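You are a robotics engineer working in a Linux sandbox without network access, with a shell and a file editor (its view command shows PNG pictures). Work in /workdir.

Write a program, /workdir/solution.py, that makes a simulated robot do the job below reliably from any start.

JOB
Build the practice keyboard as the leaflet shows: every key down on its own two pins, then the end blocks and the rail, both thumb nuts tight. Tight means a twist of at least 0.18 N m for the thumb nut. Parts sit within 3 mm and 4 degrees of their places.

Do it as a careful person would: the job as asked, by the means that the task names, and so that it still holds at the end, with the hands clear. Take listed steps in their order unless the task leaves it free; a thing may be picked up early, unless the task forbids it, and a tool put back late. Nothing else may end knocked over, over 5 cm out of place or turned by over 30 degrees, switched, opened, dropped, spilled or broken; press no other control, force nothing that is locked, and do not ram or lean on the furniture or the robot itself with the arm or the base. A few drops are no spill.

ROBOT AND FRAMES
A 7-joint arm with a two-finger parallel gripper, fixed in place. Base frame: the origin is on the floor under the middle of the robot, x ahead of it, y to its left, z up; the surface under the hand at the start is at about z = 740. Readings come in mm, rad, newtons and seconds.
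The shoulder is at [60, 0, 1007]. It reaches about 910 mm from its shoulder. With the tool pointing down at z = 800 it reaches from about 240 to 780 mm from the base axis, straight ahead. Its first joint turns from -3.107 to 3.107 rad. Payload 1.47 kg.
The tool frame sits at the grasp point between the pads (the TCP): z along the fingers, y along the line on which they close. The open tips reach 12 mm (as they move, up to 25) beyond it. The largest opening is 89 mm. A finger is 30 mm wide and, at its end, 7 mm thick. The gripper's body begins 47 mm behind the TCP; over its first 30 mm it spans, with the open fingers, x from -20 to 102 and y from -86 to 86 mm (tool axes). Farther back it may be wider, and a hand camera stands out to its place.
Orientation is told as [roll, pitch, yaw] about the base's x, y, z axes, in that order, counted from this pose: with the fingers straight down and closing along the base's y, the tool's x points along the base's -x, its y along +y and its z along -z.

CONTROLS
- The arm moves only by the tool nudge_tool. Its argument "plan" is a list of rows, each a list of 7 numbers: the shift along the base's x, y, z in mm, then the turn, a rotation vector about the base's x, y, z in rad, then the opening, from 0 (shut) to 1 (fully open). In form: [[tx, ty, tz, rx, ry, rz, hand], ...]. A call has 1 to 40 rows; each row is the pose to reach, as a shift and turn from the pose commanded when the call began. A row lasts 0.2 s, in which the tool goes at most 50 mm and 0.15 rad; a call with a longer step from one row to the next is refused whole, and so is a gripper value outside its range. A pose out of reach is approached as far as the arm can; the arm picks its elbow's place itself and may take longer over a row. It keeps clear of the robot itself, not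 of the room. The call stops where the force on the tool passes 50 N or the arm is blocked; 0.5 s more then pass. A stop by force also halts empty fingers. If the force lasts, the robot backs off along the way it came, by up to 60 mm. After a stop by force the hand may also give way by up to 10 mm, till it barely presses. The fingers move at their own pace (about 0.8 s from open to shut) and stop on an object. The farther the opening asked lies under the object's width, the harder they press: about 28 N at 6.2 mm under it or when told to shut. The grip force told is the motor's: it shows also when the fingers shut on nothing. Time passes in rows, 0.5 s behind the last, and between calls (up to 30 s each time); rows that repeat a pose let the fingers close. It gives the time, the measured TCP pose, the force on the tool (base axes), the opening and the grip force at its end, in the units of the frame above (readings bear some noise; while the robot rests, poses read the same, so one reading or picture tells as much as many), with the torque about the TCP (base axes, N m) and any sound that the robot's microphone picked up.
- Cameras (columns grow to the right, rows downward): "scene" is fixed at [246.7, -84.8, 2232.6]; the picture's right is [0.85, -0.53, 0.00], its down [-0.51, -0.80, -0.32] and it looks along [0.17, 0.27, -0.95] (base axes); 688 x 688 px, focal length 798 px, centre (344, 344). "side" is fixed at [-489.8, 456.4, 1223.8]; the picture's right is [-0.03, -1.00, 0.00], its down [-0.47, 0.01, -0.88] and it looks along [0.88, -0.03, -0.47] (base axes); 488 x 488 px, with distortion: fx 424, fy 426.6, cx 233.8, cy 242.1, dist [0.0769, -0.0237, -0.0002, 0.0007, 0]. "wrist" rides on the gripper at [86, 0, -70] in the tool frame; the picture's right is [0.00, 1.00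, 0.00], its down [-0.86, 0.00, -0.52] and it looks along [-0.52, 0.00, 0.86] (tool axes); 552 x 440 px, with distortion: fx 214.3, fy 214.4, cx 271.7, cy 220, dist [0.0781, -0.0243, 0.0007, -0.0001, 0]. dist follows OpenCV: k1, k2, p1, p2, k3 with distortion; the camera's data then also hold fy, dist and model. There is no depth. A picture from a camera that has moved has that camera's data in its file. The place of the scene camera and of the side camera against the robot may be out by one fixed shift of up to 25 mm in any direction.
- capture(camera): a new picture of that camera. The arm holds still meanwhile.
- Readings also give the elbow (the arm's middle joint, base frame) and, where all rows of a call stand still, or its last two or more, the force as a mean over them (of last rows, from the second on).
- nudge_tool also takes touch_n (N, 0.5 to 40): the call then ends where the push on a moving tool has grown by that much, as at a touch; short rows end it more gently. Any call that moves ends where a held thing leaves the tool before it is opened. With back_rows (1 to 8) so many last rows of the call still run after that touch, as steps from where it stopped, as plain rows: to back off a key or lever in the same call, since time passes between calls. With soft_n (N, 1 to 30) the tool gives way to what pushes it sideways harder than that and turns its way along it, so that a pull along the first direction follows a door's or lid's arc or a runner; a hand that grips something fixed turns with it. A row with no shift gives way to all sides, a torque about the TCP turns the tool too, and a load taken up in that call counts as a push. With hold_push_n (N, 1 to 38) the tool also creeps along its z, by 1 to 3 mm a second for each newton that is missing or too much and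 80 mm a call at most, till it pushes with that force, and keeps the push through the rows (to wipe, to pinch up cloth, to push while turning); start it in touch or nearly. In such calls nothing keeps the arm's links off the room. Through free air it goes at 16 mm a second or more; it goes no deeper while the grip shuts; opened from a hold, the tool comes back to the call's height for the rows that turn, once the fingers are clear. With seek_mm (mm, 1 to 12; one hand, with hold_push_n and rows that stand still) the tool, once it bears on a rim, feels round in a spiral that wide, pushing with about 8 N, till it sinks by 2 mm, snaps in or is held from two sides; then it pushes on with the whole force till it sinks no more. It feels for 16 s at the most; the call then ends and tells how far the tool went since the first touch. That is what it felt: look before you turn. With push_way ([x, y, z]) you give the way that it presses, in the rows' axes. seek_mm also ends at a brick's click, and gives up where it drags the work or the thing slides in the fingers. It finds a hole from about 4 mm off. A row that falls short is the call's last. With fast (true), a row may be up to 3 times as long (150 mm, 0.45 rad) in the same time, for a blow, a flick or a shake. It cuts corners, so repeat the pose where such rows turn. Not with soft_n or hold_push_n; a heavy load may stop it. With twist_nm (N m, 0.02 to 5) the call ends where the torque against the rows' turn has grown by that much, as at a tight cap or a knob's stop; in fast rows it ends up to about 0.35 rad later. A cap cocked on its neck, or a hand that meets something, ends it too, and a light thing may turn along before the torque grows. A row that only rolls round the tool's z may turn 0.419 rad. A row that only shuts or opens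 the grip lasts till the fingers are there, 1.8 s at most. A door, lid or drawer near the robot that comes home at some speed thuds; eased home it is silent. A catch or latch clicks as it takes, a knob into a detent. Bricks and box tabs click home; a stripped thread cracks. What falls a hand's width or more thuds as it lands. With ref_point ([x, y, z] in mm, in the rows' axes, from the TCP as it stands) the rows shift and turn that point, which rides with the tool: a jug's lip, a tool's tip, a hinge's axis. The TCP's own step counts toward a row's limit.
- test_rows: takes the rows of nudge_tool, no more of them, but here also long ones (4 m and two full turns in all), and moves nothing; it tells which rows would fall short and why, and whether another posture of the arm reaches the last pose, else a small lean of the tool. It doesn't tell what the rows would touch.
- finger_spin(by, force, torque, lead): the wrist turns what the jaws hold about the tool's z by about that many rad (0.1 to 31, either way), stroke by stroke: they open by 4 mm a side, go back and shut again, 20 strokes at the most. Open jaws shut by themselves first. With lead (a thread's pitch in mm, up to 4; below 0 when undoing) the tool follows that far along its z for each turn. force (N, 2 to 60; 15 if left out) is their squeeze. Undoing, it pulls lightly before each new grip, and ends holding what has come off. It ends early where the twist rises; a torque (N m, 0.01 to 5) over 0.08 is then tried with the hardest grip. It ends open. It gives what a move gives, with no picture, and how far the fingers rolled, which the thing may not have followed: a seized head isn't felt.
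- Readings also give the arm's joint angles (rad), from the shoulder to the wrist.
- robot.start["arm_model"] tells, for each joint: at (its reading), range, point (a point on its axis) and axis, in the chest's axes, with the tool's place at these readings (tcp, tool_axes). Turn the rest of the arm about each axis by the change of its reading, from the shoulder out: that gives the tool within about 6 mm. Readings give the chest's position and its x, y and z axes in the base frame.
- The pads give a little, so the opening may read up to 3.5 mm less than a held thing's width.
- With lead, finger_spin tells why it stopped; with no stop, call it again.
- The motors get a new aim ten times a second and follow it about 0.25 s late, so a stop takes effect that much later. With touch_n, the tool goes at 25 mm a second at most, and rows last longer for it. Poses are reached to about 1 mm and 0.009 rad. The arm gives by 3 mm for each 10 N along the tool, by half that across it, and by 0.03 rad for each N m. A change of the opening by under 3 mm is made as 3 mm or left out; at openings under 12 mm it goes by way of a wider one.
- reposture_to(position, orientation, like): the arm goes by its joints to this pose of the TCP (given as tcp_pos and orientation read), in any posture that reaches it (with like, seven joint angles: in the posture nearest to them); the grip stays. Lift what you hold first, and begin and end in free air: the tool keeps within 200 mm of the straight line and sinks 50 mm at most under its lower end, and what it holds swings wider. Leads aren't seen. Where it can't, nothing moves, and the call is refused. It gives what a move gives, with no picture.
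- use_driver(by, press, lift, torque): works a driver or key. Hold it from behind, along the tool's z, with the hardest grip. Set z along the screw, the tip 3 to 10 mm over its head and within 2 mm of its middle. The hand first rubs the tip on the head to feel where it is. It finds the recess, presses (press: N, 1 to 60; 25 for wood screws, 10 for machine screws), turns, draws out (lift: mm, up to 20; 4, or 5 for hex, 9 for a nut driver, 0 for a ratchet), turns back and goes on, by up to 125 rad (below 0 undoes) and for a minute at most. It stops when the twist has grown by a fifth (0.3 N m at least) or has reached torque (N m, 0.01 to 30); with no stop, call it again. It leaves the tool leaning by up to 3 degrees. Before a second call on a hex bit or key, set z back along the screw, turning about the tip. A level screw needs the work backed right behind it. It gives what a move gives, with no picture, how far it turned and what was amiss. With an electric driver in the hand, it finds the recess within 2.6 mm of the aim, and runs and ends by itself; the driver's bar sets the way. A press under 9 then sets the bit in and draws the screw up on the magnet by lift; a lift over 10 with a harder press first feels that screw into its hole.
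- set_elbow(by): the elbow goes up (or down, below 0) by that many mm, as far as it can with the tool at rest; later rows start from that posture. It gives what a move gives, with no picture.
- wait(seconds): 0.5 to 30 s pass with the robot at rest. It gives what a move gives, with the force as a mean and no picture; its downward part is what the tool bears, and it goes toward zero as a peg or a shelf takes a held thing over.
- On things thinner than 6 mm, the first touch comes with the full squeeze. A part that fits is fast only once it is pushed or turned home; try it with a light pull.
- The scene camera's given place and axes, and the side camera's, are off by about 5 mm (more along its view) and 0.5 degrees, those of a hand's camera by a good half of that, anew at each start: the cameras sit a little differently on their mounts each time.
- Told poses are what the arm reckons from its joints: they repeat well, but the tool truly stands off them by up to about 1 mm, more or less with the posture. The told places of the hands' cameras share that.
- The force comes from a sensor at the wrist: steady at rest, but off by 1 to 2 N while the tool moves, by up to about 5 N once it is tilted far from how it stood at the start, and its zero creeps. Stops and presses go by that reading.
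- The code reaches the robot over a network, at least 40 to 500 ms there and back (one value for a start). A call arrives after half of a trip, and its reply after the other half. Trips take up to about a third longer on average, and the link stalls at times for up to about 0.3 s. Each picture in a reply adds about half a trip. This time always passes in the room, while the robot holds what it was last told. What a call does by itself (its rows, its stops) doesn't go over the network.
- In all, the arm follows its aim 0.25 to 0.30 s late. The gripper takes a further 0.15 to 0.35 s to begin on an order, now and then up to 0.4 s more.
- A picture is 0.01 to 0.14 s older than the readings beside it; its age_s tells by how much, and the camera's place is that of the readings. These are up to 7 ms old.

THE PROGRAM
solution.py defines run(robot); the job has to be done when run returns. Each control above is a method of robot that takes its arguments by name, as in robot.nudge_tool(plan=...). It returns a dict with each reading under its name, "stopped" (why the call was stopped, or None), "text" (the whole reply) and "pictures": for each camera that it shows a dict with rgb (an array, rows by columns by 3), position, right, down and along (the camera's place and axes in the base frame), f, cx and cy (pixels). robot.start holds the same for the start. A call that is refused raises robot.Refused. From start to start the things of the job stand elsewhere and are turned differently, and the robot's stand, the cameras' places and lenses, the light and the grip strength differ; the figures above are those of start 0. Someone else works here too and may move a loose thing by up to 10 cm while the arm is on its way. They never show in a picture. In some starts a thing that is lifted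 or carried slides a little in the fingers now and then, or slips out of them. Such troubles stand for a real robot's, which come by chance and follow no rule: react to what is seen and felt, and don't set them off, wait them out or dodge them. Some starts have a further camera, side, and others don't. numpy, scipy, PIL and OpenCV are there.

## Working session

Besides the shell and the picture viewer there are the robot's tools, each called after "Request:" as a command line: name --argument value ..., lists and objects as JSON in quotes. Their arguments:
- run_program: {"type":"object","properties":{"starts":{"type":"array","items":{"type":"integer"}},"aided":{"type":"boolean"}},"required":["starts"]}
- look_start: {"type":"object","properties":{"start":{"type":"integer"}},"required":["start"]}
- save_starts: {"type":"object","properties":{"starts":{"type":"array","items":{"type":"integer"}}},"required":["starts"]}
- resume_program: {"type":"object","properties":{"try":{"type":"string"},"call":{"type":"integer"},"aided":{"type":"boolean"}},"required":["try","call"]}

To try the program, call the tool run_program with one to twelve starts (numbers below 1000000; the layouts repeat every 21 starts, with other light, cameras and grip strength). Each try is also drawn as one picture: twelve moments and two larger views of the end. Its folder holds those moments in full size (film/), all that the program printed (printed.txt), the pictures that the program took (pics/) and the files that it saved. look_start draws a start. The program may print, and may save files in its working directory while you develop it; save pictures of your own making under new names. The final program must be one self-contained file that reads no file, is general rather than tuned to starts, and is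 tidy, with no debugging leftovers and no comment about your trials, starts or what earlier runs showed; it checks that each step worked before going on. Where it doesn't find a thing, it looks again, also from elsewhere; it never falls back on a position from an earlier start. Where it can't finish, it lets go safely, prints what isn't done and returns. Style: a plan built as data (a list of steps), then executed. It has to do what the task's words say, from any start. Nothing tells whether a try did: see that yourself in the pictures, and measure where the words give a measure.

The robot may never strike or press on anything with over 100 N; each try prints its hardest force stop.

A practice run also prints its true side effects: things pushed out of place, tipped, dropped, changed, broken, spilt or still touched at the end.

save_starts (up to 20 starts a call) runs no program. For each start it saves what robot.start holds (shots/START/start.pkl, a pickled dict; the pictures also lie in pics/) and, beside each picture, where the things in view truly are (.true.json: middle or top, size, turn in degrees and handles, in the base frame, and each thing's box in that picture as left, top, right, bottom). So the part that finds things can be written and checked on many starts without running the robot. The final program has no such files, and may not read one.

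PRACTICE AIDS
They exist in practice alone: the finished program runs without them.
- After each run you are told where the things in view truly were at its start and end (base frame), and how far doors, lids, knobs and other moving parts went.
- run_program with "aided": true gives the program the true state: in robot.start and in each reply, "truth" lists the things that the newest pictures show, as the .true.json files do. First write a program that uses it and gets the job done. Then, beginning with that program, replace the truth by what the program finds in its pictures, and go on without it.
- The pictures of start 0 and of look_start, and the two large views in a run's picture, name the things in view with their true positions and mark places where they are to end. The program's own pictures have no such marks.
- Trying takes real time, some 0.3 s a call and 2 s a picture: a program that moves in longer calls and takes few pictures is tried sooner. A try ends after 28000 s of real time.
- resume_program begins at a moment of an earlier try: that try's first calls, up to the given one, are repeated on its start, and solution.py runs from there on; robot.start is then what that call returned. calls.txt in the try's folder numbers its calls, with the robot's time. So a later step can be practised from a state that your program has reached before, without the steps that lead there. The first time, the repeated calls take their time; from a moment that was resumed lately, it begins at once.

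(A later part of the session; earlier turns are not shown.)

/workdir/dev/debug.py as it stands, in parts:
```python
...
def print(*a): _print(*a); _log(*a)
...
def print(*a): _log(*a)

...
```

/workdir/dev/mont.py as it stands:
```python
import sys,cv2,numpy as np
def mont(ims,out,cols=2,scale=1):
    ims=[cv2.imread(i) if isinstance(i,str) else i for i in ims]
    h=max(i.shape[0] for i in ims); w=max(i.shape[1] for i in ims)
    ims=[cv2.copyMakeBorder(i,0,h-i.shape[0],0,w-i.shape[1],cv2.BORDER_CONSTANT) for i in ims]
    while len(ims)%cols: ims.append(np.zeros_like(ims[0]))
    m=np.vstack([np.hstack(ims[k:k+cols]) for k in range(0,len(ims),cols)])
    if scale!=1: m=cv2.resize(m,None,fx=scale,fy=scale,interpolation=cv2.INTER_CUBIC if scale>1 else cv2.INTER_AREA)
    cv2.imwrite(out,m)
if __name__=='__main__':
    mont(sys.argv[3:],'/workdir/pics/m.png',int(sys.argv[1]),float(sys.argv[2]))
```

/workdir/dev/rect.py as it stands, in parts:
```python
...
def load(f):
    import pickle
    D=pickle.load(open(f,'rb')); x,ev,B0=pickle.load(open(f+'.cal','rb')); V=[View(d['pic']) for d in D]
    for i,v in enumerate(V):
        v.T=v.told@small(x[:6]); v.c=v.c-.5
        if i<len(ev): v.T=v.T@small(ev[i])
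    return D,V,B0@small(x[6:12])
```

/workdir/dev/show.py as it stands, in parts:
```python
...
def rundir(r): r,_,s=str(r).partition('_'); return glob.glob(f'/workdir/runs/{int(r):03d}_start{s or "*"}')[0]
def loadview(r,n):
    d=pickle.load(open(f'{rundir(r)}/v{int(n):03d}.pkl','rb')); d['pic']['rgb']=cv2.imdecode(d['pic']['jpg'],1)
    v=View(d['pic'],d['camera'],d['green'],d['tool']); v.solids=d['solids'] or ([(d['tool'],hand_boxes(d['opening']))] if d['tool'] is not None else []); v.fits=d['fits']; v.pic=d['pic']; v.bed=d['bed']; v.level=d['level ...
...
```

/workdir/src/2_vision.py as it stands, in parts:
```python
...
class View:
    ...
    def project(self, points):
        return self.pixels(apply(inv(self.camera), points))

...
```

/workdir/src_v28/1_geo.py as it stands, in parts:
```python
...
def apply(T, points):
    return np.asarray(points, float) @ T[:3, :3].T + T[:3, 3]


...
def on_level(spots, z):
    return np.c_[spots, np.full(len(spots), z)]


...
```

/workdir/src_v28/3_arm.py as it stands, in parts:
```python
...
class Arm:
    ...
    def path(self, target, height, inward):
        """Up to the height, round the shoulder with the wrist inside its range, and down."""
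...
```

```bash
cd /workdir; sed -n 330,700p src/4_build.py
```

```text
            fits = [refine(view, shape, way, ON_TABLE) for way in ways]
            T, share = fits[0]
            if shape is END_BLOCK:
                holes = [view.chance_at("hole", apply(fit, disc(0, 57, 31, 2))).mean() for fit, _ in fits]
                T, share = fits[np.argmax(holes)]
                share *= max(holes) > max(0.25, 2 * min(holes))
            if share > 0.45:
                return levelled(T, self.level)
        return None

    def measure_held(self, view):
        """Measures how the part sits between the fingers, where it may have slid; tells whether the view shows it."""
        shape, guess = self.held.shape, self.held.sitting
        edges = in_sight(view, shape, view.tool @ guess).sum()
        T, firm = refine(view, shape, view.tool @ guess, FIRM_IN_JAWS, (6, 3, 1.5, 1.5))
        best = max(firm + 0.12, 0.5)
        starts = lattice((0, -8, 8, -16, 16), (0, -5, -10), (0, -0.09, 0.09, -0.2, 0.2, -0.35, 0.35))
        starts = sorted(starts, key=lambda start: norm(start * (1, 0.8, 70)))
        for along, up, pitch in starts[:0 if firm > 0.84 else 2 if firm > 0.72 else None]:
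            if best > max(0.8, firm + 0.12):
                break
            slid = pose((along, 0, -up), (0, pitch, 0)) @ guess
            seen, share = refine(view, shape, view.tool @ slid, LOOSE_IN_JAWS, (9, 5, 2.5, 1.5, 1.5))
            share *= min(in_sight(view, shape, seen).sum() / max(edges, 1), 1)
            before, after = (view.project(apply(place, shape.rim)) for place in (view.tool @ guess, seen))
            if share > best and norm(after - before, axis=1).max() > 1.6:
                self.held.sitting, best = inv(view.tool) @ seen, share + 0.03
        if self.held.sitting is guess and firm > 0.55:
            # The grip tells height and pitch better than a picture does: only the hole's line of sight is taken.
            seen = inv(view.tool) @ T
            hole, eye, up = (0, shape.holes[0], shape.height), self.mount[:3, 3], guess[:3, 2]
            sight, seen = apply(seen, hole) - eye, guess @ flat(0, 0, 0, yaw_of(inv(guess) @ seen))
            expected = apply(seen, hole) - eye
            seen[:3, 3] += sight * (expected @ up) / (sight @ up) - expected
            self.held.sitting = seen
        return self.held.sitting is not guess

    def measure_bed(self, view):
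        """Follows the key bed, which is loose and may have been moved; tells whether the view shows it."""
        keyboard = assembled((step.shape, step.seat) for step in self.done)

        def fitted(guess, reaches=(3, 2, 1.5, 1.5)):
            return refine(view, keyboard, raised(guess, self.level - guess[2, 3]), ON_BED, reaches)

        def fits():
            yield fitted(self.bed)
            yield fitted(self.bed, (12, 8, 5, 3, 2, 1.5))
            spots = self.bed[:2, 3] + lattice(*[np.arange(-150, 151, 7)] * 2)
            yield fitted(search_bed(view, keyboard, self.level, spots)[1], (10, 6, 4, 2.5, 1.5, 1.5))

        for T, share in fits():
            if 0.55 < share < 0.8:                          # it may have caught on the wrong ones of many like edges
                others = [fitted(T @ flat(x, y, 0)) for x, y in ((0, 4.5), (0, -4.5), (4.5, 0), (-4.5, 0))]
                T, share = max([(T, share)] + [fit for fit in others if fit[1] > share + 0.04], key=lambda fit: fit[1])
            if share > 0.62:
                self.bed = levelled(T, T[2, 3])
                return True
        return False

    def find_bed(self):
        """Finds the key bed again, from farther off and from several sides."""
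        for twist, lean in ((0, 0), (1.5, 0.2), (-1.5, 0.2), (2.6, 0), (0, 0.4)):
            aims = (self.aimed_at(self.bed[:3, 3], twist, lean, distance) for distance in (330, 290, 380))
            tool = next((aim for aim in aims if aim is not None), None)
            if tool is not None:
                self.travel(tool)
                if self.measure_bed(self.wrist_view()):
                    return
        raise Trouble("the key bed is not to be seen")

    def look_around(self, point):
        """Wrist views of the point from up to four sides."""
        views, eyes = [], []
        for distance, lean in product((230, 290, 360), (-0.15, -0.4, 0.1, 0.4, 0.9)):
            for twist in (0.8, 2.3, -0.8, -2.3, 0, 1.55, -1.55):
                tool = self.aimed_at(point, twist, lean, distance) if len(eyes) < 4 else None
                if tool is not None:
                    eye = apply(tool, self.mount[:3, 3]) - point
                    if all(norm(eye / norm(eye) - other) > 0.55 for _, other, _ in eyes):
                        eyes.append((twist, eye / norm(eye), tool))
        self.arm.aim_jaws(FULL_OPENING)
        for _, _, tool in sorted(eyes, key=lambda eye: eye[0] * np.sign(-self.arm.joints[6])):
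            self.travel(tool)
            views.append(self.wrist_view())
        return views

    def suspects(self, shape):
        """Places where the scene camera shows something of this shape's colours that is not accounted for."""
        for _ in self.lookouts():
            scene = self.scene_view()
            self.note_free(scene)
            clues = Clues(scene, *self.surfaces(True))
            strength = np.zeros((CELLS, CELLS), np.float32)
            strength[cells(self.table)] = clues.for_any_of(shape, on_level(self.table, self.level + 10))
            blur = shape.half_length / GRID / 3
            strength = cv2.GaussianBlur(np.maximum(strength, 0), (0, 0), blur)[cells(self.table)]
            for _ in range(2):
                spot = self.table[strength.argmax()]
                strength[norm(self.table - spot, axis=1) < 150] = 0
                yield flat(*spot, self.level)

    def hunt(self, views, shape, near):
        """Notes what else the views show about the pose near; gives the support and pose of the part among it."""
        if apart(near, self.bed) < 300:
            any(self.measure_bed(view) for view in views)
        spots = self.table[norm(self.table - near[:2, 3], axis=1) < 230]
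        for view in views[::2]:
            self.remember(view, spots, [kind for kind in KINDS if kind is not shape])
        for view in views:
            self.note_table(view)
            self.note_free(view)
        self.map_relief(False)
        known = self.surfaces(True)
        return Hunt([Clues(view, *known) for view in views], shape, self.relief, self.level).best_about(near)

    def find_astray(self):
        """The pose of the part that has gone astray, however it lies, and a view of it."""
        shape, last = self.astray
        for near in chain([last], islice(self.suspects(shape), 6)):
            for _ in range(3):
                views = self.look_around(np.r_[near[:2, 3], self.level + 15])
                if len(views) < 2:
                    break
                score, T = self.hunt(views, shape, near)
                if score < FOUND:
                    break
                if apart(T, near) < 70:
                    rest, T, down = shape.nearest_rest(T, self.level)
                    if shape.other_faces and rest is not shape.standing and not shape.propped(T, down):
                        T = tell_way_up(views, shape, T, self.level)
                    self.astray = shape, T
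                    return T, max(views, key=lambda view: -view.camera[2, 2])
                near = T
        self.astray, self.loose = None, []
        raise Trouble(f"the {shape.name} is nowhere to be seen")

    # ------------------------------------------------------------------ getting about

    def clearance(self, points):
        """How far the points stay from the leaflet."""
        if self.leaflet is None:
            return np.inf
        x, y, z = apply(inv(self.leaflet), points).T
        before = (z * LEAFLET_RUN - y * LEAFLET_RISE) / np.hypot(LEAFLET_RUN, LEAFLET_RISE)
        return np.max([np.abs(x) - LEAFLET_HALF, before, z - LEAFLET_RISE, y - LEAFLET_RUN - 60], axis=0).min()

    def can_take(self, tool, opening=FULL_OPENING, margin=15):
        """Whether the arm reaches the pose and stays clear of the leaflet in it."""
        if self.clearance(apply(tool, hand_points(round(opening)))) < margin:
            return False
        joints = self.kinematics.solve(tool)
        if joints is None:
            return False
        elbow, wrist = self.kinematics.forward(joints)[1][[3, 5]]
        return self.clearance(np.linspace(elbow, wrist, 6)) > 75

    def carried_points(self):
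        """Points of the hand and of what it holds, in the tool frame."""
        if not self.held:
            return hand_points(FULL_OPENING)
        return np.vstack([hand_points(round(self.arm.opening)), apply(self.held.sitting, self.held.shape.body())])

    def free_way(self, target):
        """The rows of the shortest way to the pose that is clear of the leaflet and high over the studs."""
        points, ends = self.carried_points(), (self.arm.aim, target)
        wanted = min(25, *(self.clearance(apply(T, points)) - 3 for T in ends))
        hanging = max(T[2, 3] - apply(T, points)[:, 2].min() for T in self.arm.path(target, 0, 0))
        height = self.skyline + max(HEADROOM, 18 + hanging)
        for extra, inward in ((0, 0), (0, 40), (0, 100), (60, 0), (60, 100), (0, 200), (0, 400), (200, 0), (200, 200)):
            poses = self.arm.path(target, height + extra, inward)
            if all(self.clearance(apply(T, points)) > wanted and self.kinematics.spare_reach(T) > 2 for T in poses):
                return poses
        raise Trouble("no free way was found")

    def twisted(self):
        """Whether the arm has swung its elbow far aside or turned its wrist over."""
        joints = self.kinematics.solve(self.arm.aim, self.arm.joints[6])
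        if joints is None:
            return False
        shoulder, _, upper_arm, _, forearm, _, _ = np.abs(joints - self.arm.joints)
        return max(shoulder, upper_arm, forearm * (abs(joints[5]) > 0.3)) > 0.8

    def straighten(self, tool):
        """Brings the arm into its usual posture, as little above the pose as leaves it room for that."""
        bearing, radius, height, twist, *lean = self.kinematics.polar(tool)
        points = self.carried_points()
        for lift, reach in product((20, 60, 120, 200, 300), (radius, 480)):
            joints = self.kinematics.solve(self.kinematics.from_polar(bearing, reach, height + lift, twist, *lean),
                                           self.arm.joints[6])
            if joints is None:
                continue
            postures = self.kinematics.postures(self.arm.joints, joints)
            swept = [apply(self.kinematics.forward(posture)[0], points)
                     for a, b in zip([self.arm.joints] + postures, postures) for posture in np.linspace(a, b, 7)]
            lowest, nearest = min(self.skyline + 10, swept[0][:, 2].min() - 2), min(15, self.clearance(swept[0]) - 2)
            if np.min(swept, (0, 1))[2] > lowest and self.clearance(np.vstack(swept)) > nearest:
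                if all(self.arm.reposture(posture) for posture in postures):
                    return

    def travel(self, target):
        """Takes the tool, and what it holds, to the pose."""
        for attempt in range(5):
            arrived = self.arm.follow(self.free_way(target))
            if self.arm.reply["stopped"]:
                raise Trouble(f"the way was cut short: {self.arm.reply['stopped']}")
            if arrived and (attempt > 1 or not self.twisted()):
                return
            self.straighten(target if apart(target, self.arm.aim) < 60 else self.arm.aim)
        raise Trouble("the arm does not get there")

    # ------------------------------------------------------------------ picking up

    def over(self, tool):
        """The pose at travel height from which the tool comes down to this one."""
        station = self.kinematics.polar(tool)
        station[2] = max(station[2] + 45, self.skyline + HEADROOM)
        return self.kinematics.within_reach(*station)

    def crowding(self, view, T):
        """Gives the function that tells how much of the table under the low parts of a hand near T is taken up."""
        spots = on_level(T[:2, 3] + lattice(*[np.arange(-300, 301, 4)] * 2), self.level)
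        green = spots[view.chance_at("green", spots) > 0.9, :2]
        table = Delaunay(cv2.convexHull(green.astype(np.float32))[:, 0])

        def share(tool, opening):
            points = apply(tool, np.vstack([box_points(box, 6) for box in hand_boxes(opening + 3)[:6]]))
            points = points[points[:, 2] < self.level + 33]
            points[:, 2] = self.level
            counted = view.shows(points) & (table.find_simplex(points[:, :2]) >= 0)
            return np.mean(counted * view.chance_at("not green", points))

        return share

    def can_grip(self, tool, opening):
        """Whether the hand can come down to the pose without meeting the keyboard or the leaflet."""
        if any(norm((tool - T)[:3, 3]) < 12 and abs(tool[:3, 1] @ T[:3, 1]) > 0.95 for T in self.failed_grips):
            return False
        points = apply(tool, hand_points(round(opening), True))
        return ((points[:, 2] > self.relief[cells(points[:, :2])]).all()
                and all(self.can_take(T, opening, 8) for T in (tool, raised(tool, 35), self.over(tool))))

    def handy_grips(self, shape, T, rest=UPRIGHT):
        """The grips that bring a part that rests like this a step nearer to its seat.

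        An upright part is taken as it is fitted; one that has toppled is taken so that it can be
        stood on its foot; one that stands is taken so that it can be laid down upright. The nut
        is turned by a little less, as the hand is so near the table, and tips the rest of the way.
        """
        slack = np.radians(10) * (shape is THUMB_NUT)
        if rest is UPRIGHT:
            tool, width, play, goal, most_twist = grip_on(shape), shape.width, PLAY, UPRIGHT, np.pi
            sitting = inv(tool)
        elif rest is shape.standing:
            (tool, width), play, goal, most_twist = end_grip(shape, UPRIGHT, slack), 2 * PLAY, UPRIGHT, 2.6
            sitting = inv(end_grip(shape, UPRIGHT)[0])
        else:
            (tool, width), play, goal, most_twist = end_grip(shape, rest), PLAY, shape.standing, 2.6
            sitting = inv(end_grip(shape, rest, slack)[0])
        ways = [(abs(self.kinematics.polar(way @ tool)[3]), way) for way in shape.ways(T)
                if tilt_of(way @ inv(rest)) < 0.05]
        return (Grip(shape, way, way @ tool, width + play, width, sitting, goal)
                for twist, way in sorted(ways, key=lambda way: way[0])
                if twist <= most_twist and self.can_grip(way @ tool, width + play))

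    def reaching_grip(self, shape, T, rest, crowding):
        """A grip just to move a part that is too far off, hemmed in, or on top of something.

        The hand takes it by an end and leans; where that is not enough it comes a little askew,
        and the jaws turn the part as they shut.
        """
        place, body = T @ inv(rest), apply(rest, shape.body(4))
        end, holds = max(body[:, 1].max() - 20, 0), []
        for y in sorted({0, end / 3, -end / 3, 2 * end / 3, end, -end}, key=abs):
            section = body[np.abs(body[:, 1] - y) < 15]
            (left, _, bottom), (right, _, top) = section.min(0), section.max(0)
            depths = np.linspace(max(bottom + 3.5, top - 28), top - 6, 1 if place[2, 3] < self.level + 1 else 3)
            holds += [((left + right) / 2, y, z, right - left) for z in depths]
        holds.sort(key=lambda hold: round(hold[2] / 4))
        if shape is THUMB_NUT and abs(rest[2, 2]) > 0.9:
            turns, rolls, skews = np.arange(0, 2 * np.pi, np.pi / 12), [0], [0]
        else:
            turns, rolls, skews = (0, np.pi), np.radians(np.arange(-15, 16, 5)), np.radians(np.arange(-42, 43, 7))
        roll_scale = 0.14 if shape is BLACK_KEY else 0.2
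        tilts = sorted(product(np.radians(np.arange(0, 61, 6)), rolls, skews),
                       key=lambda tilt: norm(np.divide(tilt, (0.9, roll_scale, 0.4))))
        best, least, patience = None, np.inf, 300
        for (lean, roll, skew), (x, y, z, width), turn in product(tilts, holds, turns):
            def placed(roll, skew):
                tool = flat(0, 0, 0, turn + skew) @ pose(turn=(0, roll, 0)) @ pose(turn=(lean, 0, 0)) @ HOLD
                tool[:2, 3] = (x, y) - apply(tool, (-5, 0, tip_depth(width) - 8))[:2]
                tool[2, 3] = z - apply(tool, finger_tips(width))[:, 2].min()
                return tool

            tool = placed(roll, skew)
            if self.kinematics.spare_reach(raised(place @ tool, 35)) < 9:
                continue
            across, sideways, depth = apply(inv(tool), body).T
            sideways = sideways[(np.abs(across) < 22) & (depth < tip_depth(width) + 2)]
            opening = max(np.ptp(sideways), width) + PLAY
            if opening > FULL_OPENING:
                continue
            tool = place @ tool @ pose((0, (sideways.max() + sideways.min()) / 2, 0))
            tool = raised(tool, max(0, self.level + 3 - apply(tool, finger_tips(opening))[:, 2].min()))
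            taken_up = crowding(tool, opening)
            if taken_up < least - 0.03 and self.can_grip(tool, opening):
                best, least = Grip(shape, T, tool, opening, width, inv(placed(0, 0)) @ rest, rest), taken_up
            patience -= best is not None
            if least < CROWDED or not patience:
                break
        if best is None:
            raise Trouble("it lies out of reach")
        return best

    def examine(self, shape, T):
        """Looks closely at a sighting; gives the part's exact pose, or None if it isn't there, and the view."""
        self.arm.aim_jaws(FULL_OPENING)
        for _ in range(3):
            grip = next(self.handy_grips(shape, T), None)
            if grip:
                tool = self.over(grip.tool)
            else:
                aims = (self.aimed_at(T[:3, 3], twist, lean, distance) for distance in (220, 260, 310, 380)
                        for twist, lean in FAR_LOOKS)
                tool = next((aim for aim in aims if aim is not None), None)
                if tool is None:
                    return None, None
            self.travel(tool)
            view = self.wrist_view()
            found = self.measure_loose(view, shape, T)
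            if found is None or apart(found, T) < 20 and (shape is not END_BLOCK or found[:2, 1] @ T[:2, 1] > 0):
                break
            T = found
        return found, view

    def locate(self, shape):
        """The exact pose of an upright part of this shape, and a view of it."""
        first = None
        for sighting in self.sightings(shape):
            first = sighting if first is None else first
            T, view = self.examine(shape, sighting)
            if T is not None:
                return T, view
        self.astray = shape, self.bed if first is None else first
        raise Trouble(f"no {shape.name} is to be seen upright on the table")

    def take(self, grip):
        """Shuts the jaws on a part and lifts it."""
        shape, tool = grip.shape, grip.tool
        others = [(kind, T) for kind, T in self.loose if apart(T, grip.part) > 20]
        least, most, grip.traced = 6, grip.opening - 4, not self.astray
        self.arm.aim_jaws(grip.opening)
        if grip.traced:
            self.loose = [(shape, grip.part)] + others
        self.travel(self.over(tool))
        self.arm.move(backed_off(tool, 35), step=25)
        if grip.traced:
            spread = ROUND_ON_TABLE if shape is THUMB_NUT else ON_TABLE
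            seen, share = refine(self.wrist_view(), shape, grip.part, spread)
            if share < 0.45:
                raise Trouble("it is no longer where it was seen")
            tool = levelled(seen, self.level) @ inv(grip.part) @ tool
            self.arm.move(backed_off(tool, 33), step=10)
            least, most = grip.width - 5.5, max(grip.width + 2.5, grip.opening - PLAY - 2)
        self.failed_grips = self.failed_grips[-2:] + [tool]
        if not self.arm.feel_to(tool, 6):
            raise Trouble("the fingers met something on their way down")
        self.arm.jaws(0)
        if not least < self.arm.opening < most:
            raise Trouble(f"the grip is {self.arm.opening:.0f} mm wide instead of {grip.width:.0f}")
        grip.sitting = pose((inv(tool) @ self.arm.tool)[:3, 3] * (-1, 0, -1)) @ grip.sitting
        if self.astray and not self.arm.feel_to(raised(self.arm.aim, 30), 8):
```

```bash
cd /workdir; sed -n 700,1068p src/4_build.py
```

```text
        if self.astray and not self.arm.feel_to(raised(self.arm.aim, 30), 8):
            raise Trouble("it does not come up freely")
        self.held, self.loose, self.astray, self.failed_grips = grip, others, None, []
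        self.arm.move(raised(self.arm.aim, 10), step=5)
        self.arm.move(raised(tool, 42), self.over(tool), step=25)
        self.held_view()

    def held_view(self):
        """A wrist view, and whether the held part could be measured in it."""
        view = self.wrist_view()
        if self.arm.opening < 6:
            raise Trouble("it has slipped out of the fingers")
        measured = self.held.traced and self.measure_held(view)
        view.solids.append((view.tool @ self.held.sitting, grown(self.held.shape.boxes, 3)))
        return view, measured

    def note_free(self, view, near=None):
        """Notes which spots of the table the view shows bare and which taken up."""
        spots = self.table if near is None else self.table[norm(self.table - near[:2, 3], axis=1) < 170]
        points = on_level(spots, self.level)
        shown = view.shows(points)
        self.free[cells(spots[shown])] = view.chance_at("green", points[shown]) > 0.5
        self.ever_free |= self.free

    def setting_down(self, T):
        """The tool's pose for letting go of the held part at T, with the fingers clear of the table."""
        tool = T @ inv(self.held.sitting)
        tips = apply(tool, np.vstack([finger_tips(self.held.width), finger_tips(self.held.width + PLAY)]))
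        return raised(tool, max(0, self.level + 2.5 - tips[:, 2].min()))

    def room(self, places):
        """How much bare table there is round the held part at each of the places (x, y, yaw)."""
        half_width, half_length, _ = np.abs(apply(self.held.rest, self.held.shape.body())).max(0)
        free = self.free.copy()
        free[self.under_bed(5)] = False
        room = cv2.distanceTransform(cv2.medianBlur(free.astype(np.uint8), 3), cv2.DIST_L2, 5) * GRID - half_width
        along = np.c_[-np.sin(places[:, 2]), np.cos(places[:, 2])]
        return np.min([room[cells(places[:, :2] + y * along)] for y in np.linspace(-1, 1, 13) * half_length], axis=0)

    def free_place(self):
        """A bare place (x, y, yaw) for the held part, if possible one from which it can be taken handily."""
        shape, rest = self.held.shape, self.held.rest
        wanted, farthest = (90, 590) if rest is shape.standing else (30, 680)
        radii = norm(self.table - self.kinematics.shoulder[:2], axis=1)
        middles = self.table[(radii > 330) & (radii < farthest) & self.free[cells(self.table)]
                             & (self.table % (2 * GRID) == 0).all(1)]
        places = np.vstack([np.c_[middles, np.full(len(middles), yaw)] for yaw in np.arange(0, 2 * np.pi, np.pi / 18)])
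        room = self.room(places)
        places, room = places[room > 12], room[room > 12]
        bearing = np.arctan2(*(places[:, :2] - self.kinematics.shoulder[:2]).T[::-1])
        hand = rest @ inv(self.held.sitting) @ DOWN
        twist = np.abs(wrap(np.pi + bearing - places[:, 2] - yaw_of(hand)))
        easiest = 0.7 if hand[2, 0] < -0.4 else 0           # leaning straight outwards would stretch the wrist
        inland = cv2.distanceTransform(self.table_map(), cv2.DIST_L2, 5)[cells(places[:, :2])] * GRID
        order = np.argsort(750 * np.maximum(1 - room / wanted, 0) + 3 * np.maximum(INLAND - inland, 0)
                           + 70 * np.abs(twist - easiest)
                           + 0.6 * norm(places[:, :2] - self.arm.tool[:2, 3], axis=1))
        for handy, (x, y, yaw) in product((True, False), places[np.r_[order[:1500:3], order[1500:40000:47]]]):
            T = flat(x, y, self.level, yaw) @ rest
            if (self.can_grip(self.setting_down(T), self.held.width + PLAY)
                    and (not handy or next(self.handy_grips(shape, T, rest), None))):
                return x, y, yaw
        raise Trouble("there is no free place to put it down")

    def put_down(self):
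        """Puts the held part down on a bare place of the table; gives its pose there."""
        shape = self.held.shape
        scene = self.scene_view()
        scene.solids.append((self.arm.tool @ self.held.sitting, grown(shape.boxes, 12)))
        self.note_free(scene)
        for _ in range(8):
            x, y, yaw = self.free_place()
            spot = flat(x, y, self.level, yaw) @ self.held.rest
            self.travel(self.over(self.setting_down(spot)))
            view, _ = self.held_view()
            view.solids.append((view.tool @ self.held.sitting, grown(shape.boxes, 10)))
            self.note_free(view, spot)
            tool = self.setting_down(spot)
            if self.room(np.array([(x, y, yaw)]))[0] < 10 or not self.can_grip(tool, self.held.width + PLAY):
                continue
            self.arm.move(self.over(tool), step=25)
            if self.arm.feel_to(raised(tool, 25), 4):
                self.arm.feel_to(raised(tool, -6), 4, 1.5)
            down = (self.arm.tool - tool)[2, 3] < 11
            if down:
                self.arm.jaws(self.arm.opening + PLAY)
                self.held, self.astray = None, (shape, spot)
            self.arm.move(raised(self.arm.aim, 25), self.over(tool), step=15)
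            if down:
                return spot
            self.free[cells(apply(spot, shape.body(2))[:, :2])] = False
        raise Trouble("it can't be put down")

    def best_grip(self, shape, T, rest, view):
        """A handy grip on a part on the table if there is one with room for the fingers, else a reaching one."""
        view.solids.append((T, grown(shape.boxes, 3)))
        crowding = self.crowding(view, T)
        for grip in self.handy_grips(shape, T, rest):
            if crowding(grip.tool, grip.opening) < CROWDED:
                return grip, True
        return self.reaching_grip(shape, T, rest, crowding), False

    def pick(self, shape):
        """Takes a part of this shape in the grip that it is fitted with."""
        for _ in range(3):
            self.map_relief(False)
            T, view = self.locate(shape)
            grip, handy = self.best_grip(shape, T, UPRIGHT, view)
            self.take(grip)
            if handy:
                return
            self.loose.insert(0, (shape, self.put_down()))
            self.astray = None
        raise Trouble("it can't be taken in the grip that it is fitted with")

    def retrieve(self, step):
        """Sets the part that has gone astray upright on the table; or tells that it is on its pins after all."""
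        shape = step.shape
        if step.doubts < MOST_DOUBTS and self.on_bed(self.astray[1]):
            self.arm.aim_jaws(FULL_OPENING)
            self.travel(self.over(self.bed @ step.seat @ grip_on(shape)))
            if self.seen_in_place(step):
                self.astray = shape, self.bed @ step.seat
                return True
        for _ in range(7):
            T, view = self.find_astray()
            proud = np.clip((T - self.bed @ step.seat)[2, 3], 0, step.engaged - step.seat[2, 3] + 1.5)
            on_pins = raised(self.bed @ step.seat, proud)
            if step.doubts < MOST_DOUBTS and min(shape.distance(way, on_pins) for way in shape.ways(T)) < 4:
                return True
            self.map_relief(True)
            rest, T, on_table = shape.nearest_rest(T, self.level)
            if shape.propped(T, on_table):
                grip = self.reaching_grip(shape, T, rest, lambda tool, opening: 0)
            elif rest is UPRIGHT:
                self.loose.insert(0, (shape, on_table))
                self.astray = None
                return False
            else:
                grip, _ = self.best_grip(shape, on_table, rest, view)
            self.take(grip)
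            T = self.put_down()
            if grip.rest is shape.standing:
                for grip in islice(self.handy_grips(shape, T, grip.rest), 1):
                    self.take(grip)
                    self.put_down()
        raise Trouble("it can't be set upright")

    # ------------------------------------------------------------------ fitting

    def tool_for(self, step, height):
        """The tool's pose that has the held part over its seat with its underside at this height."""
        return self.bed @ raised(step.seat, height - step.seat[2, 3]) @ inv(self.held.sitting)

    def held_height(self):
        """How high over the bed the held part's underside is, at the higher of its holes."""
        holes = [(0, y, 0) for y in self.held.shape.holes]
        return apply(inv(self.bed) @ self.arm.tool @ self.held.sitting, holes)[:, 2].max()

    def hover(self, step, height):
        """Holds the part over its seat, and measures the part and the bed in one picture."""
        for _ in range(6):
            target = self.tool_for(step, height)
            if apart(target, self.arm.aim) > 8:
                self.travel(self.tool_for(step, STUD_TOP + 14))
                target = self.arm.aim
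            elif not self.arm.feel_to(target, 6):
                raise Trouble("something is in its way over the key bed")
            view, measured = self.held_view()
            if not measured:
                raise Trouble("it is not to be seen between the fingers")
            if not self.measure_bed(view):
                self.find_bed()
            elif self.held_height() < height + 8 and apart(self.tool_for(step, height), target) < 8:
                return
        raise Trouble("the key bed does not stay where it is")

    def lower(self, step):
        """Lowers the held part on its pins as far as the fingers can go; where it meets a pin, it tries beside."""
        shape = step.shape
        step.seat = min((way for way in shape.ways(step.seat) if tilt_of(way) < 0.1),
                        key=lambda seat: abs(self.kinematics.polar(self.bed @ seat @ HOLD)[3]))
        hover = step.pin_top + 4
        holes = np.array([(0, y, 0) for y in shape.holes])
        for k in range(12):
            if k == 7:
                self.find_bed()
            self.hover(step, hover)
            sitting = self.held.sitting
            if tilt_of(grip_on(shape) @ sitting) > 0.1:
                raise Trouble("it has turned in the fingers")
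            radius = 0.6 * np.sqrt(k)
            aside = flat(radius * np.sin(2.4 * k), radius * np.cos(2.4 * k), 0, 0.002 * radius * (k % 3 - 1))
            target = self.tool_for(step, hover) @ sitting @ aside @ inv(sitting)
            self.arm.settle(target, apply(sitting, holes), (0.4, 0.5)[:len(holes)])
            tips = apply(inv(sitting), finger_tips(self.arm.opening))[:, 2].min()
            lowest = max(step.seat[2, 3] + 1, step.under_fingers + 1.5 - tips)
            enough = max(step.engaged, lowest + 2.5)
            unhindered = self.arm.feel_to(raised(self.arm.aim, lowest - self.held_height()), 4.5, 1.2)
            threadless = shape is THUMB_NUT and unhindered
            if self.held_height() < enough and not threadless:
                self.held_view()
                if self.held_height() < enough + 1:
                    return
            self.arm.move(raised(self.arm.aim, hover - apply(inv(self.bed) @ self.arm.tool, sitting[:3, 3])[2]), step=4)
            if threadless:
                raise Trouble("it does not meet the thread")
        raise Trouble("it does not go on to its pins")

    def tighten(self):
        """Spins the nut between the jaws down till it has twice stood up to the twist."""
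        firm = 0
        for torque in NUT_TORQUES:
            self.arm.note(self.robot.finger_spin(by=31, torque=torque, lead=NUT_PITCH))
            firm = firm + 1 if "torque asked for" in (self.arm.reply["stopped"] or "") else 0
            if firm == 2:
                return
        raise Trouble("it does not get tight")

    def let_go(self):
        self.arm.jaws(self.arm.opening + 6)
        self.arm.move(raised(self.arm.aim, 20), step=10)
        self.arm.aim_jaws(FULL_OPENING)
        self.arm.rise_to(self.skyline + HEADROOM)

    def touch(self, surface, forces=(5,)):
        """Presses on a level surface with the shut fingers, harder while it stands proud; gives by how much it does."""
        tool = surface @ pose((0, 0, tip_depth(0))) @ HOLD
        self.arm.aim_jaws(0)
        self.travel(self.over(tool))
        self.arm.move(raised(tool, 30), step=12)
        for force in forces:
            self.arm.feel_to(raised(tool, -7), force, 3)
            proud = (self.arm.tool - tool)[2, 3]
            if proud < 1.5:
                break
        self.arm.move(raised(tool, 30), self.over(tool), step=20)
        return proud

    def press_home(self, step):
        """Presses the part down; gives how high it then stands over its seat."""
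        return self.touch(self.bed @ step.seat @ pose((0, 0, max(box[5] for box in step.shape.boxes))), (5, 15))

    def seen_in_place(self, step):
        """Whether the wrist camera shows the step's part in its seat."""
        view = self.wrist_view()
        view.solids.append((self.bed @ step.seat, grown(step.shape.boxes, 1)))
        if not self.measure_bed(view):
            return False
        view.solids.pop()
        seat = self.bed @ step.seat
        T, share = refine(view, step.shape, seat, IN_SEAT)
        holes = [(0, y, 0) for y in step.shape.holes]
        miss = norm((apply(T, holes) - apply(seat, holes))[:, :2], axis=1).max()
        return miss < 2.5 and share > (0.45 if top_match(view, step.shape, T) > 0.42 else 0.8)

    def fit(self, step):
        self.lower(step)
        self.held, self.astray = None, (step.shape, self.bed @ step.seat)
        if step.shape is THUMB_NUT:
            self.tighten()
        self.let_go()
        if not self.seen_in_place(step):
            raise Trouble("it is not seen in its seat")

    def resume_tightening(self, step):
        """Takes up a nut again that is on its stud."""
        tool = self.bed @ step.seat @ grip_on(THUMB_NUT)
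        tool[2, 3] += max((self.astray[1] - self.bed @ step.seat)[2, 3], 0)
        self.arm.aim_jaws(THUMB_NUT.width + PLAY)
        self.travel(self.over(tool))
        if not self.arm.feel_to(tool, 6):
            raise Trouble("the fingers met something on their way down")
        self.tighten()
        self.let_go()

    def recover(self):
        """After a trouble: frees the hand and takes it up out of the way."""
        if self.held:
            self.arm.jaws(0)
            if self.arm.opening > 6:
                self.arm.rise_to(self.skyline + HEADROOM, 10)
                self.put_down()
                return
            shape, T = self.held.shape, self.arm.tool @ self.held.sitting
            self.held, self.astray = None, (shape, levelled(T, self.level))
        self.arm.jaws(min(self.arm.opening + PLAY, FULL_OPENING))
        self.arm.rise_to(self.skyline + HEADROOM, 15)

    def carry_out(self, step):
        """Fits a part, or goes on with the one that has gone astray, and checks by touch that it is down."""
        if not (self.astray and self.retrieve(step)):
            self.pick(step.shape)
            step.doubts = 0
            self.fit(step)
        elif step.shape is THUMB_NUT:
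            self.resume_tightening(step)
        proud = self.press_home(step)
        if abs(proud) > 2.6:
            step.doubts += 1 if proud > 0 else MOST_DOUBTS
            raise Trouble("it is not felt down in its seat")
        self.astray = None
        self.done.append(step)

    def persist(self, name, job):
        """Does the job, with new tries after troubles; tells whether it is done."""
        for attempt in range(12):
            try:
                if attempt:
                    self.recover()
                job()
                return True
            except (Trouble, self.robot.Refused) as trouble:
                print(f"{name}: {trouble}")
        return False

    def let_down(self):
        """Lowers what is in the hand till it rests on whatever is under it, and lets go."""
        if self.held:
            hanging = apply(self.arm.tool, self.carried_points())[:, 2].min() - self.level
            self.arm.feel_to(raised(self.arm.aim, -hanging - 5), 4)
            self.held = None
        self.recover()

    def withdraw(self):
        """Puts down what may still be in the hand, and leaves the hand open and high over the work."""
        for job in (self.recover, self.recover, self.let_down, self.recover):
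            try:
                job()
                self.arm.aim_jaws(FULL_OPENING)
                self.arm.rise_to(self.skyline + HEADROOM + 40)
                return
            except (Trouble, self.robot.Refused) as trouble:
                print(f"withdrawal: {trouble}")


def key_step(name, shape, x, under_fingers):
    seat = flat(x, REAR_PIN_Y - (shape.half_length - 12), FELT_TOP)
    return Step(f"key {name}", shape, seat, REAR_PIN_TOP, FRONT_PIN_TOP - 4.5, under_fingers)


def make_plan():
    """The leaflet's steps, in its order."""
    keys_top, black_top, blocks_top = FELT_TOP + 20, FELT_TOP + 31.2, BOARD_TOP + END_BLOCK.height
    rail_top = blocks_top + RAIL.height
    white = zip(WHITE_KEYS.values(), WHITE_X)
    black = zip(("C", "D", "F", "G", "A"), BLACK_X)
    sides = (("left", -STUD_X), ("right", STUD_X))
    return [
        *(key_step(key.name, key, x, keys_top if key.name in ("F", "high C") else FELT_TOP) for key, x in white),
        *(key_step(f"{name} sharp", BLACK_KEY, x, keys_top) for name, x in black),
        *(Step(f"{side} end block", END_BLOCK, flat(x, -0.3, BOARD_TOP), STUD_TOP, DOWEL_TOP - 6, keys_top)
          for side, x in sides),
        Step("rail", RAIL, flat(0, STUD_Y, blocks_top, np.pi / 2), STUD_TOP, STUD_TOP - 16, black_top),
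        *(Step(f"{side} thumb nut", THUMB_NUT, flat(x, STUD_Y, rail_top), STUD_TOP, THREAD_TOP + 2.5, rail_top)
          for side, x in sides),
    ]


def run(robot):
    plan = make_plan()
    builder = Builder(robot, plan)
    if builder.persist("survey", builder.survey):
        for step in plan:
            if not builder.persist(step.name, lambda: builder.carry_out(step)):
                break
    builder.withdraw()
    left = [step.name for step in plan if step not in builder.done]
    print("Not done: " + ", ".join(left) if left else "The keyboard is built.")
```

```bash
cd /workdir; grep -n "def table_spots" -A28 src/2_vision.py; grep -n "def find_leaflet" -A32 src/2_vision.py; grep -n "SPOTS" src/*.py; cat dev/x_survey.py; cat dev/show.py; ls runs/032_start110 runs/032_start110/pics | head -90
```

```text
228:def table_spots(view, level):
229-    """The spots at which the view shows a large patch of the table's green."""
230-    green = cv2.morphologyEx((view.chance["green"] > 0.8).astype(np.uint8), cv2.MORPH_OPEN, np.ones((7, 7)))
231-    _, labels, stats, _ = cv2.connectedComponentsWithStats(green)
232-    areas = stats[1:, cv2.CC_STAT_AREA]
233-    patches = np.isin(labels, 1 + np.flatnonzero(areas > 0.15 * areas.max(initial=20000)))
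234-    spots = SPOTS[sample(np.float32(patches), view.project(on_level(SPOTS, level))) > 0.5]
235-    return spots[view.shows(on_level(spots, level))]
236-
237-
238-def find_leaflet(view, level, spots):
239-    """The leaflet's pose and how well it matches."""
240-    def on_sheet(across, up):
241-        return np.array([(x, s * LEAFLET_RUN, s * LEAFLET_RISE) for x in across for s in up])
242-
243-    across = np.linspace(-200, 200, 7)
244-    probes = [("ivory", on_sheet(across, (0.04, 0.3, 0.6, 0.96))),
245-              ("ivory", on_sheet((-202, 202), np.linspace(0.05, 0.95, 6))),
246-              ("green", lattice(across, [-10], [0])),
247-              ("not ivory", np.vstack([on_sheet((-224, 224), (0.1, 0.4, 0.7)), on_sheet(across, [1.06])]))]
248-    places = np.array([(x, y, np.arctan2(y, x) - np.pi / 2 + turn)
249-                       for x, y in spots for turn in np.arange(-1.3, 1.31, 0.1)])
250-    scores = match(view, probes, places, level)
251-    steps = [(10, 0.05), (6, 0.03), (4, 0.02), (2, 0.01)]
252-    score, (x, y, yaw) = max((polish(view, probes, places[i], level, steps) for i in np.argsort(-scores)[:6]),
253-                             key=lambda hit: hit[0])
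254-    return score, flat(x, y, level, yaw)
255-
256-
238:def find_leaflet(view, level, spots):
239-    """The leaflet's pose and how well it matches."""
240-    def on_sheet(across, up):
241-        return np.array([(x, s * LEAFLET_RUN, s * LEAFLET_RISE) for x in across for s in up])
242-
243-    across = np.linspace(-200, 200, 7)
244-    probes = [("ivory", on_sheet(across, (0.04, 0.3, 0.6, 0.96))),
245-              ("ivory", on_sheet((-202, 202), np.linspace(0.05, 0.95, 6))),
246-              ("green", lattice(across, [-10], [0])),
247-              ("not ivory", np.vstack([on_sheet((-224, 224), (0.1, 0.4, 0.7)), on_sheet(across, [1.06])]))]
248-    places = np.array([(x, y, np.arctan2(y, x) - np.pi / 2 + turn)
249-                       for x, y in spots for turn in np.arange(-1.3, 1.31, 0.1)])
250-    scores = match(view, probes, places, level)
251-    steps = [(10, 0.05), (6, 0.03), (4, 0.02), (2, 0.01)]
252-    score, (x, y, yaw) = max((polish(view, probes, places[i], level, steps) for i in np.argsort(-scores)[:6]),
253-                             key=lambda hit: hit[0])
254-    return score, flat(x, y, level, yaw)
255-
256-
257-def in_sight(view, shape, T):
258-    """Which of the shape's rim points the view shows with the shape at T."""
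259-    return view.shows(apply(T, shape.rim)) & ~hidden(shape.rim, apply(inv(T), view.camera[:3, 3]), shape.boxes)
260-
261-
262-def top_match(view, shape, T):
263-    """The share of the shape's top that shows in its own colours with the shape at T."""
264-    points, normals, colours = shape.skin
265-    eye = apply(inv(T), view.camera[:3, 3])
266-    top = (normals[:, 2] > 0) & (points[:, 2] >= shape.height) & view.shows(apply(T, points))
267-    top &= ~hidden(points, eye, shape.boxes)
268-    points, colours = apply(T, points[top]), colours[top]
269-    return sum(view.chance_at(colour, points[colours == colour]).sum() for colour in set(colours)) / max(len(points), 1)
270-
src/2_vision.py:18:SPOTS = np.array([spot for spot in lattice(np.arange(-400, 1100, GRID), np.arange(-1000, 1000, GRID))
src/2_vision.py:234:    spots = SPOTS[sample(np.float32(patches), view.project(on_level(SPOTS, level))) > 0.5]
src/4_build.py:165:        self.table = SPOTS[Delaunay(cv2.convexHull(np.float32(seen))[:, 0]).find_simplex(SPOTS) >= 0]

def run(robot):
    plan=make_plan(); b=Builder(robot,plan); b.persist("survey",b.survey)
    _log('OUT')
    for v in b.wrist_views(OUTLOOKS,400,0.9): find_leaflet(v,b.level,b.table[(b.table%24==8).all(1)])
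    n=len(b.table)
    for v in b.wrist_views(): pass
    _pk.dump(dict(table=b.table,level=b.level,cam=b.scene_camera),open('table.pkl','wb')); _log('table',n,len(b.table))
import sys,pickle,glob; sys.path.insert(0,'/workdir/dev')
exec(''.join(open(f).read() for f in sorted(glob.glob('/workdir/src/*.py'))))
from mont import mont
SH={s.name:s for s in [*WHITE_KEYS.values(),BLACK_KEY,END_BLOCK,RAIL,THUMB_NUT,KEY_BED]}
def rundir(r): r,_,s=str(r).partition('_'); return glob.glob(f'/workdir/runs/{int(r):03d}_start{s or "*"}')[0]
def loadview(r,n):
    d=pickle.load(open(f'{rundir(r)}/v{int(n):03d}.pkl','rb')); d['pic']['rgb']=cv2.imdecode(d['pic']['jpg'],1)
    v=View(d['pic'],d['camera'],d['green'],d['tool']); v.solids=d['solids'] or ([(d['tool'],hand_boxes(d['opening']))] if d['tool'] is not None else []); v.fits=d['fits']; v.pic=d['pic']; v.bed=d['bed']; v.level=d['level']; return v
def draw(v,fits=None,s=1.5):
    im=cv2.resize(v.image.astype(np.uint8)[:,:,::-1],None,fx=s,fy=s,interpolation=cv2.INTER_CUBIC)
    for who,name,T,share in ({(f[0],f[1]):f for f in sorted(v.fits,key=lambda f:f[3])}.values() if fits is None else fits):
        if name not in SH: continue
        sh=SH[name]; keep=v.solids; v.solids=keep[:1] if sh is not KEY_BED else keep
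        P,uv,n,c=trace(v,sh,T,2.5); v.solids=keep; e=np.abs(((v.project(apply(T,P))-uv)*n).sum(1))
        for p,k in zip(v.project(apply(T,P)),e): cv2.circle(im,tuple(np.round(((p+.5)*s-.5)*8).astype(int)),6,(255,255,0) if k<.8 else (255,0,255),-1,cv2.LINE_AA,3)
    return im
if __name__=='__main__':
    r=sys.argv[1]; ns=sys.argv[2:]; mont([draw(loadview(r,n),s=1.5 if len(ns)<5 else 1.1) for n in ns],'/workdir/pics/m.png',2 if len(ns)<5 else 3)
def rect(v,T,x0,x1,y0,y1,z,s=10,gain=1,gamma=1):
    xs,ys=np.meshgrid(np.arange(x0,x1,1/s)+.5/s,np.arange(y1,y0,-1/s)-.5/s)
    uv=v.project(apply(T,np.dstack([xs,ys,np.full(xs.shape,z)]).reshape(-1,3))).reshape(*xs.shape,2).astype(np.float32)
    im=cv2.remap(v.image,uv,None,cv2.INTER_CUBIC); return np.clip(255*(np.maximum(im,0)*gain/255)**gamma,0,255).astype(np.uint8)[:,:,::-1].copy()
def lastfit(v,name): return max((f for f in v.fits if f[1]==name),key=lambda f:f[3])[2]
runs/032_start110:
calls.txt
film
film.png
log.txt
pics
printed.txt
solution.py
table.pkl
v001.pkl
v002.pkl
v003.pkl
v004.pkl
v005.pkl
v006.pkl
v007.pkl
v008.pkl
v009.pkl
v010.pkl
v011.pkl
v012.pkl
v013.pkl
v014.pkl
v015.pkl
v016.pkl
v017.pkl
v018.pkl
v019.pkl
v020.pkl
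v021.pkl
v022.pkl
v023.pkl
v024.pkl
v025.pkl
v026.pkl
v027.pkl
v028.pkl
v029.pkl
v030.pkl
v031.pkl
v032.pkl
v033.pkl
v034.pkl
v035.pkl
v036.pkl

runs/032_start110/pics:
000_scene.json
000_scene.png
000_side.json
000_side.png
000_wrist.json
000_wrist.png
001_scene.json
001_scene.png
004_scene.json
004_scene.png
006_scene.json
006_scene.png
008_wrist.json
008_wrist.png
011_wrist.json
011_wrist.png
013_wrist.json
013_wrist.png
014_scene.json
014_scene.png
023_wrist.json
023_wrist.png
026_wrist.json
026_wrist.png
028_wrist.json
028_wrist.png
031_wrist.json
031_wrist.png
034_wrist.json
034_wrist.png
036_wrist.json
036_wrist.png
043_scene.json
043_scene.png
046_scene.json
046_scene.png
047_scene.json
047_scene.png
049_scene.json
049_scene.png
051_scene.json
051_scene.png
053_wrist.json
```

```bash
cd /workdir; cat > /tmp/t32.py <<'E'
import sys; sys.path.insert(0,'/workdir/dev')
from show import *
ims=[]
for st,ns,sc in (('32_110',19,16),('32_222',18,15),('32_228',18,14)):
    t=pickle.load(open(rundir(st)+'/table.pkl','rb'))
    hull=cv2.convexHull(np.float32(t['table']))[:,0]
    print(st,t['level'],hull.min(0),hull.max(0))
    for n in (sc,ns):
        v=loadview(st,n)
        im=v.image.astype(np.uint8)[:,:,::-1].copy()
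        pts=np.vstack([np.linspace(a,b,20) for a,b in zip(hull,np.roll(hull,-1,0))])
        P=on_level(pts,t['level']); ok=apply(inv(v.camera),P)[:,2]>50
        for p in v.project(P[ok]):
            if np.abs(p).max()<2000: cv2.circle(im,tuple(np.round(p).astype(int)),1,(255,0,255),-1)
        im=cv2.resize(im,(600,int(600*im.shape[0]/im.shape[1])))
        im=cv2.copyMakeBorder(im,0,600-im.shape[0],0,0,cv2.BORDER_CONSTANT)
        ims.append(im)
cv2.imwrite('/workdir/pics/m.png',np.vstack([np.hstack(ims[0::2]),np.hstack(ims[1::2])]))
E
python3 /tmp/t32.py
```

```text
32_110 739.9413601349978 [ 228. -600.] [980. 808.]
32_222 740.0413601349978 [-252. -324.] [1076.  996.]
32_228 740.4413601349978 [ 224. -700.] [980. 704.]
```

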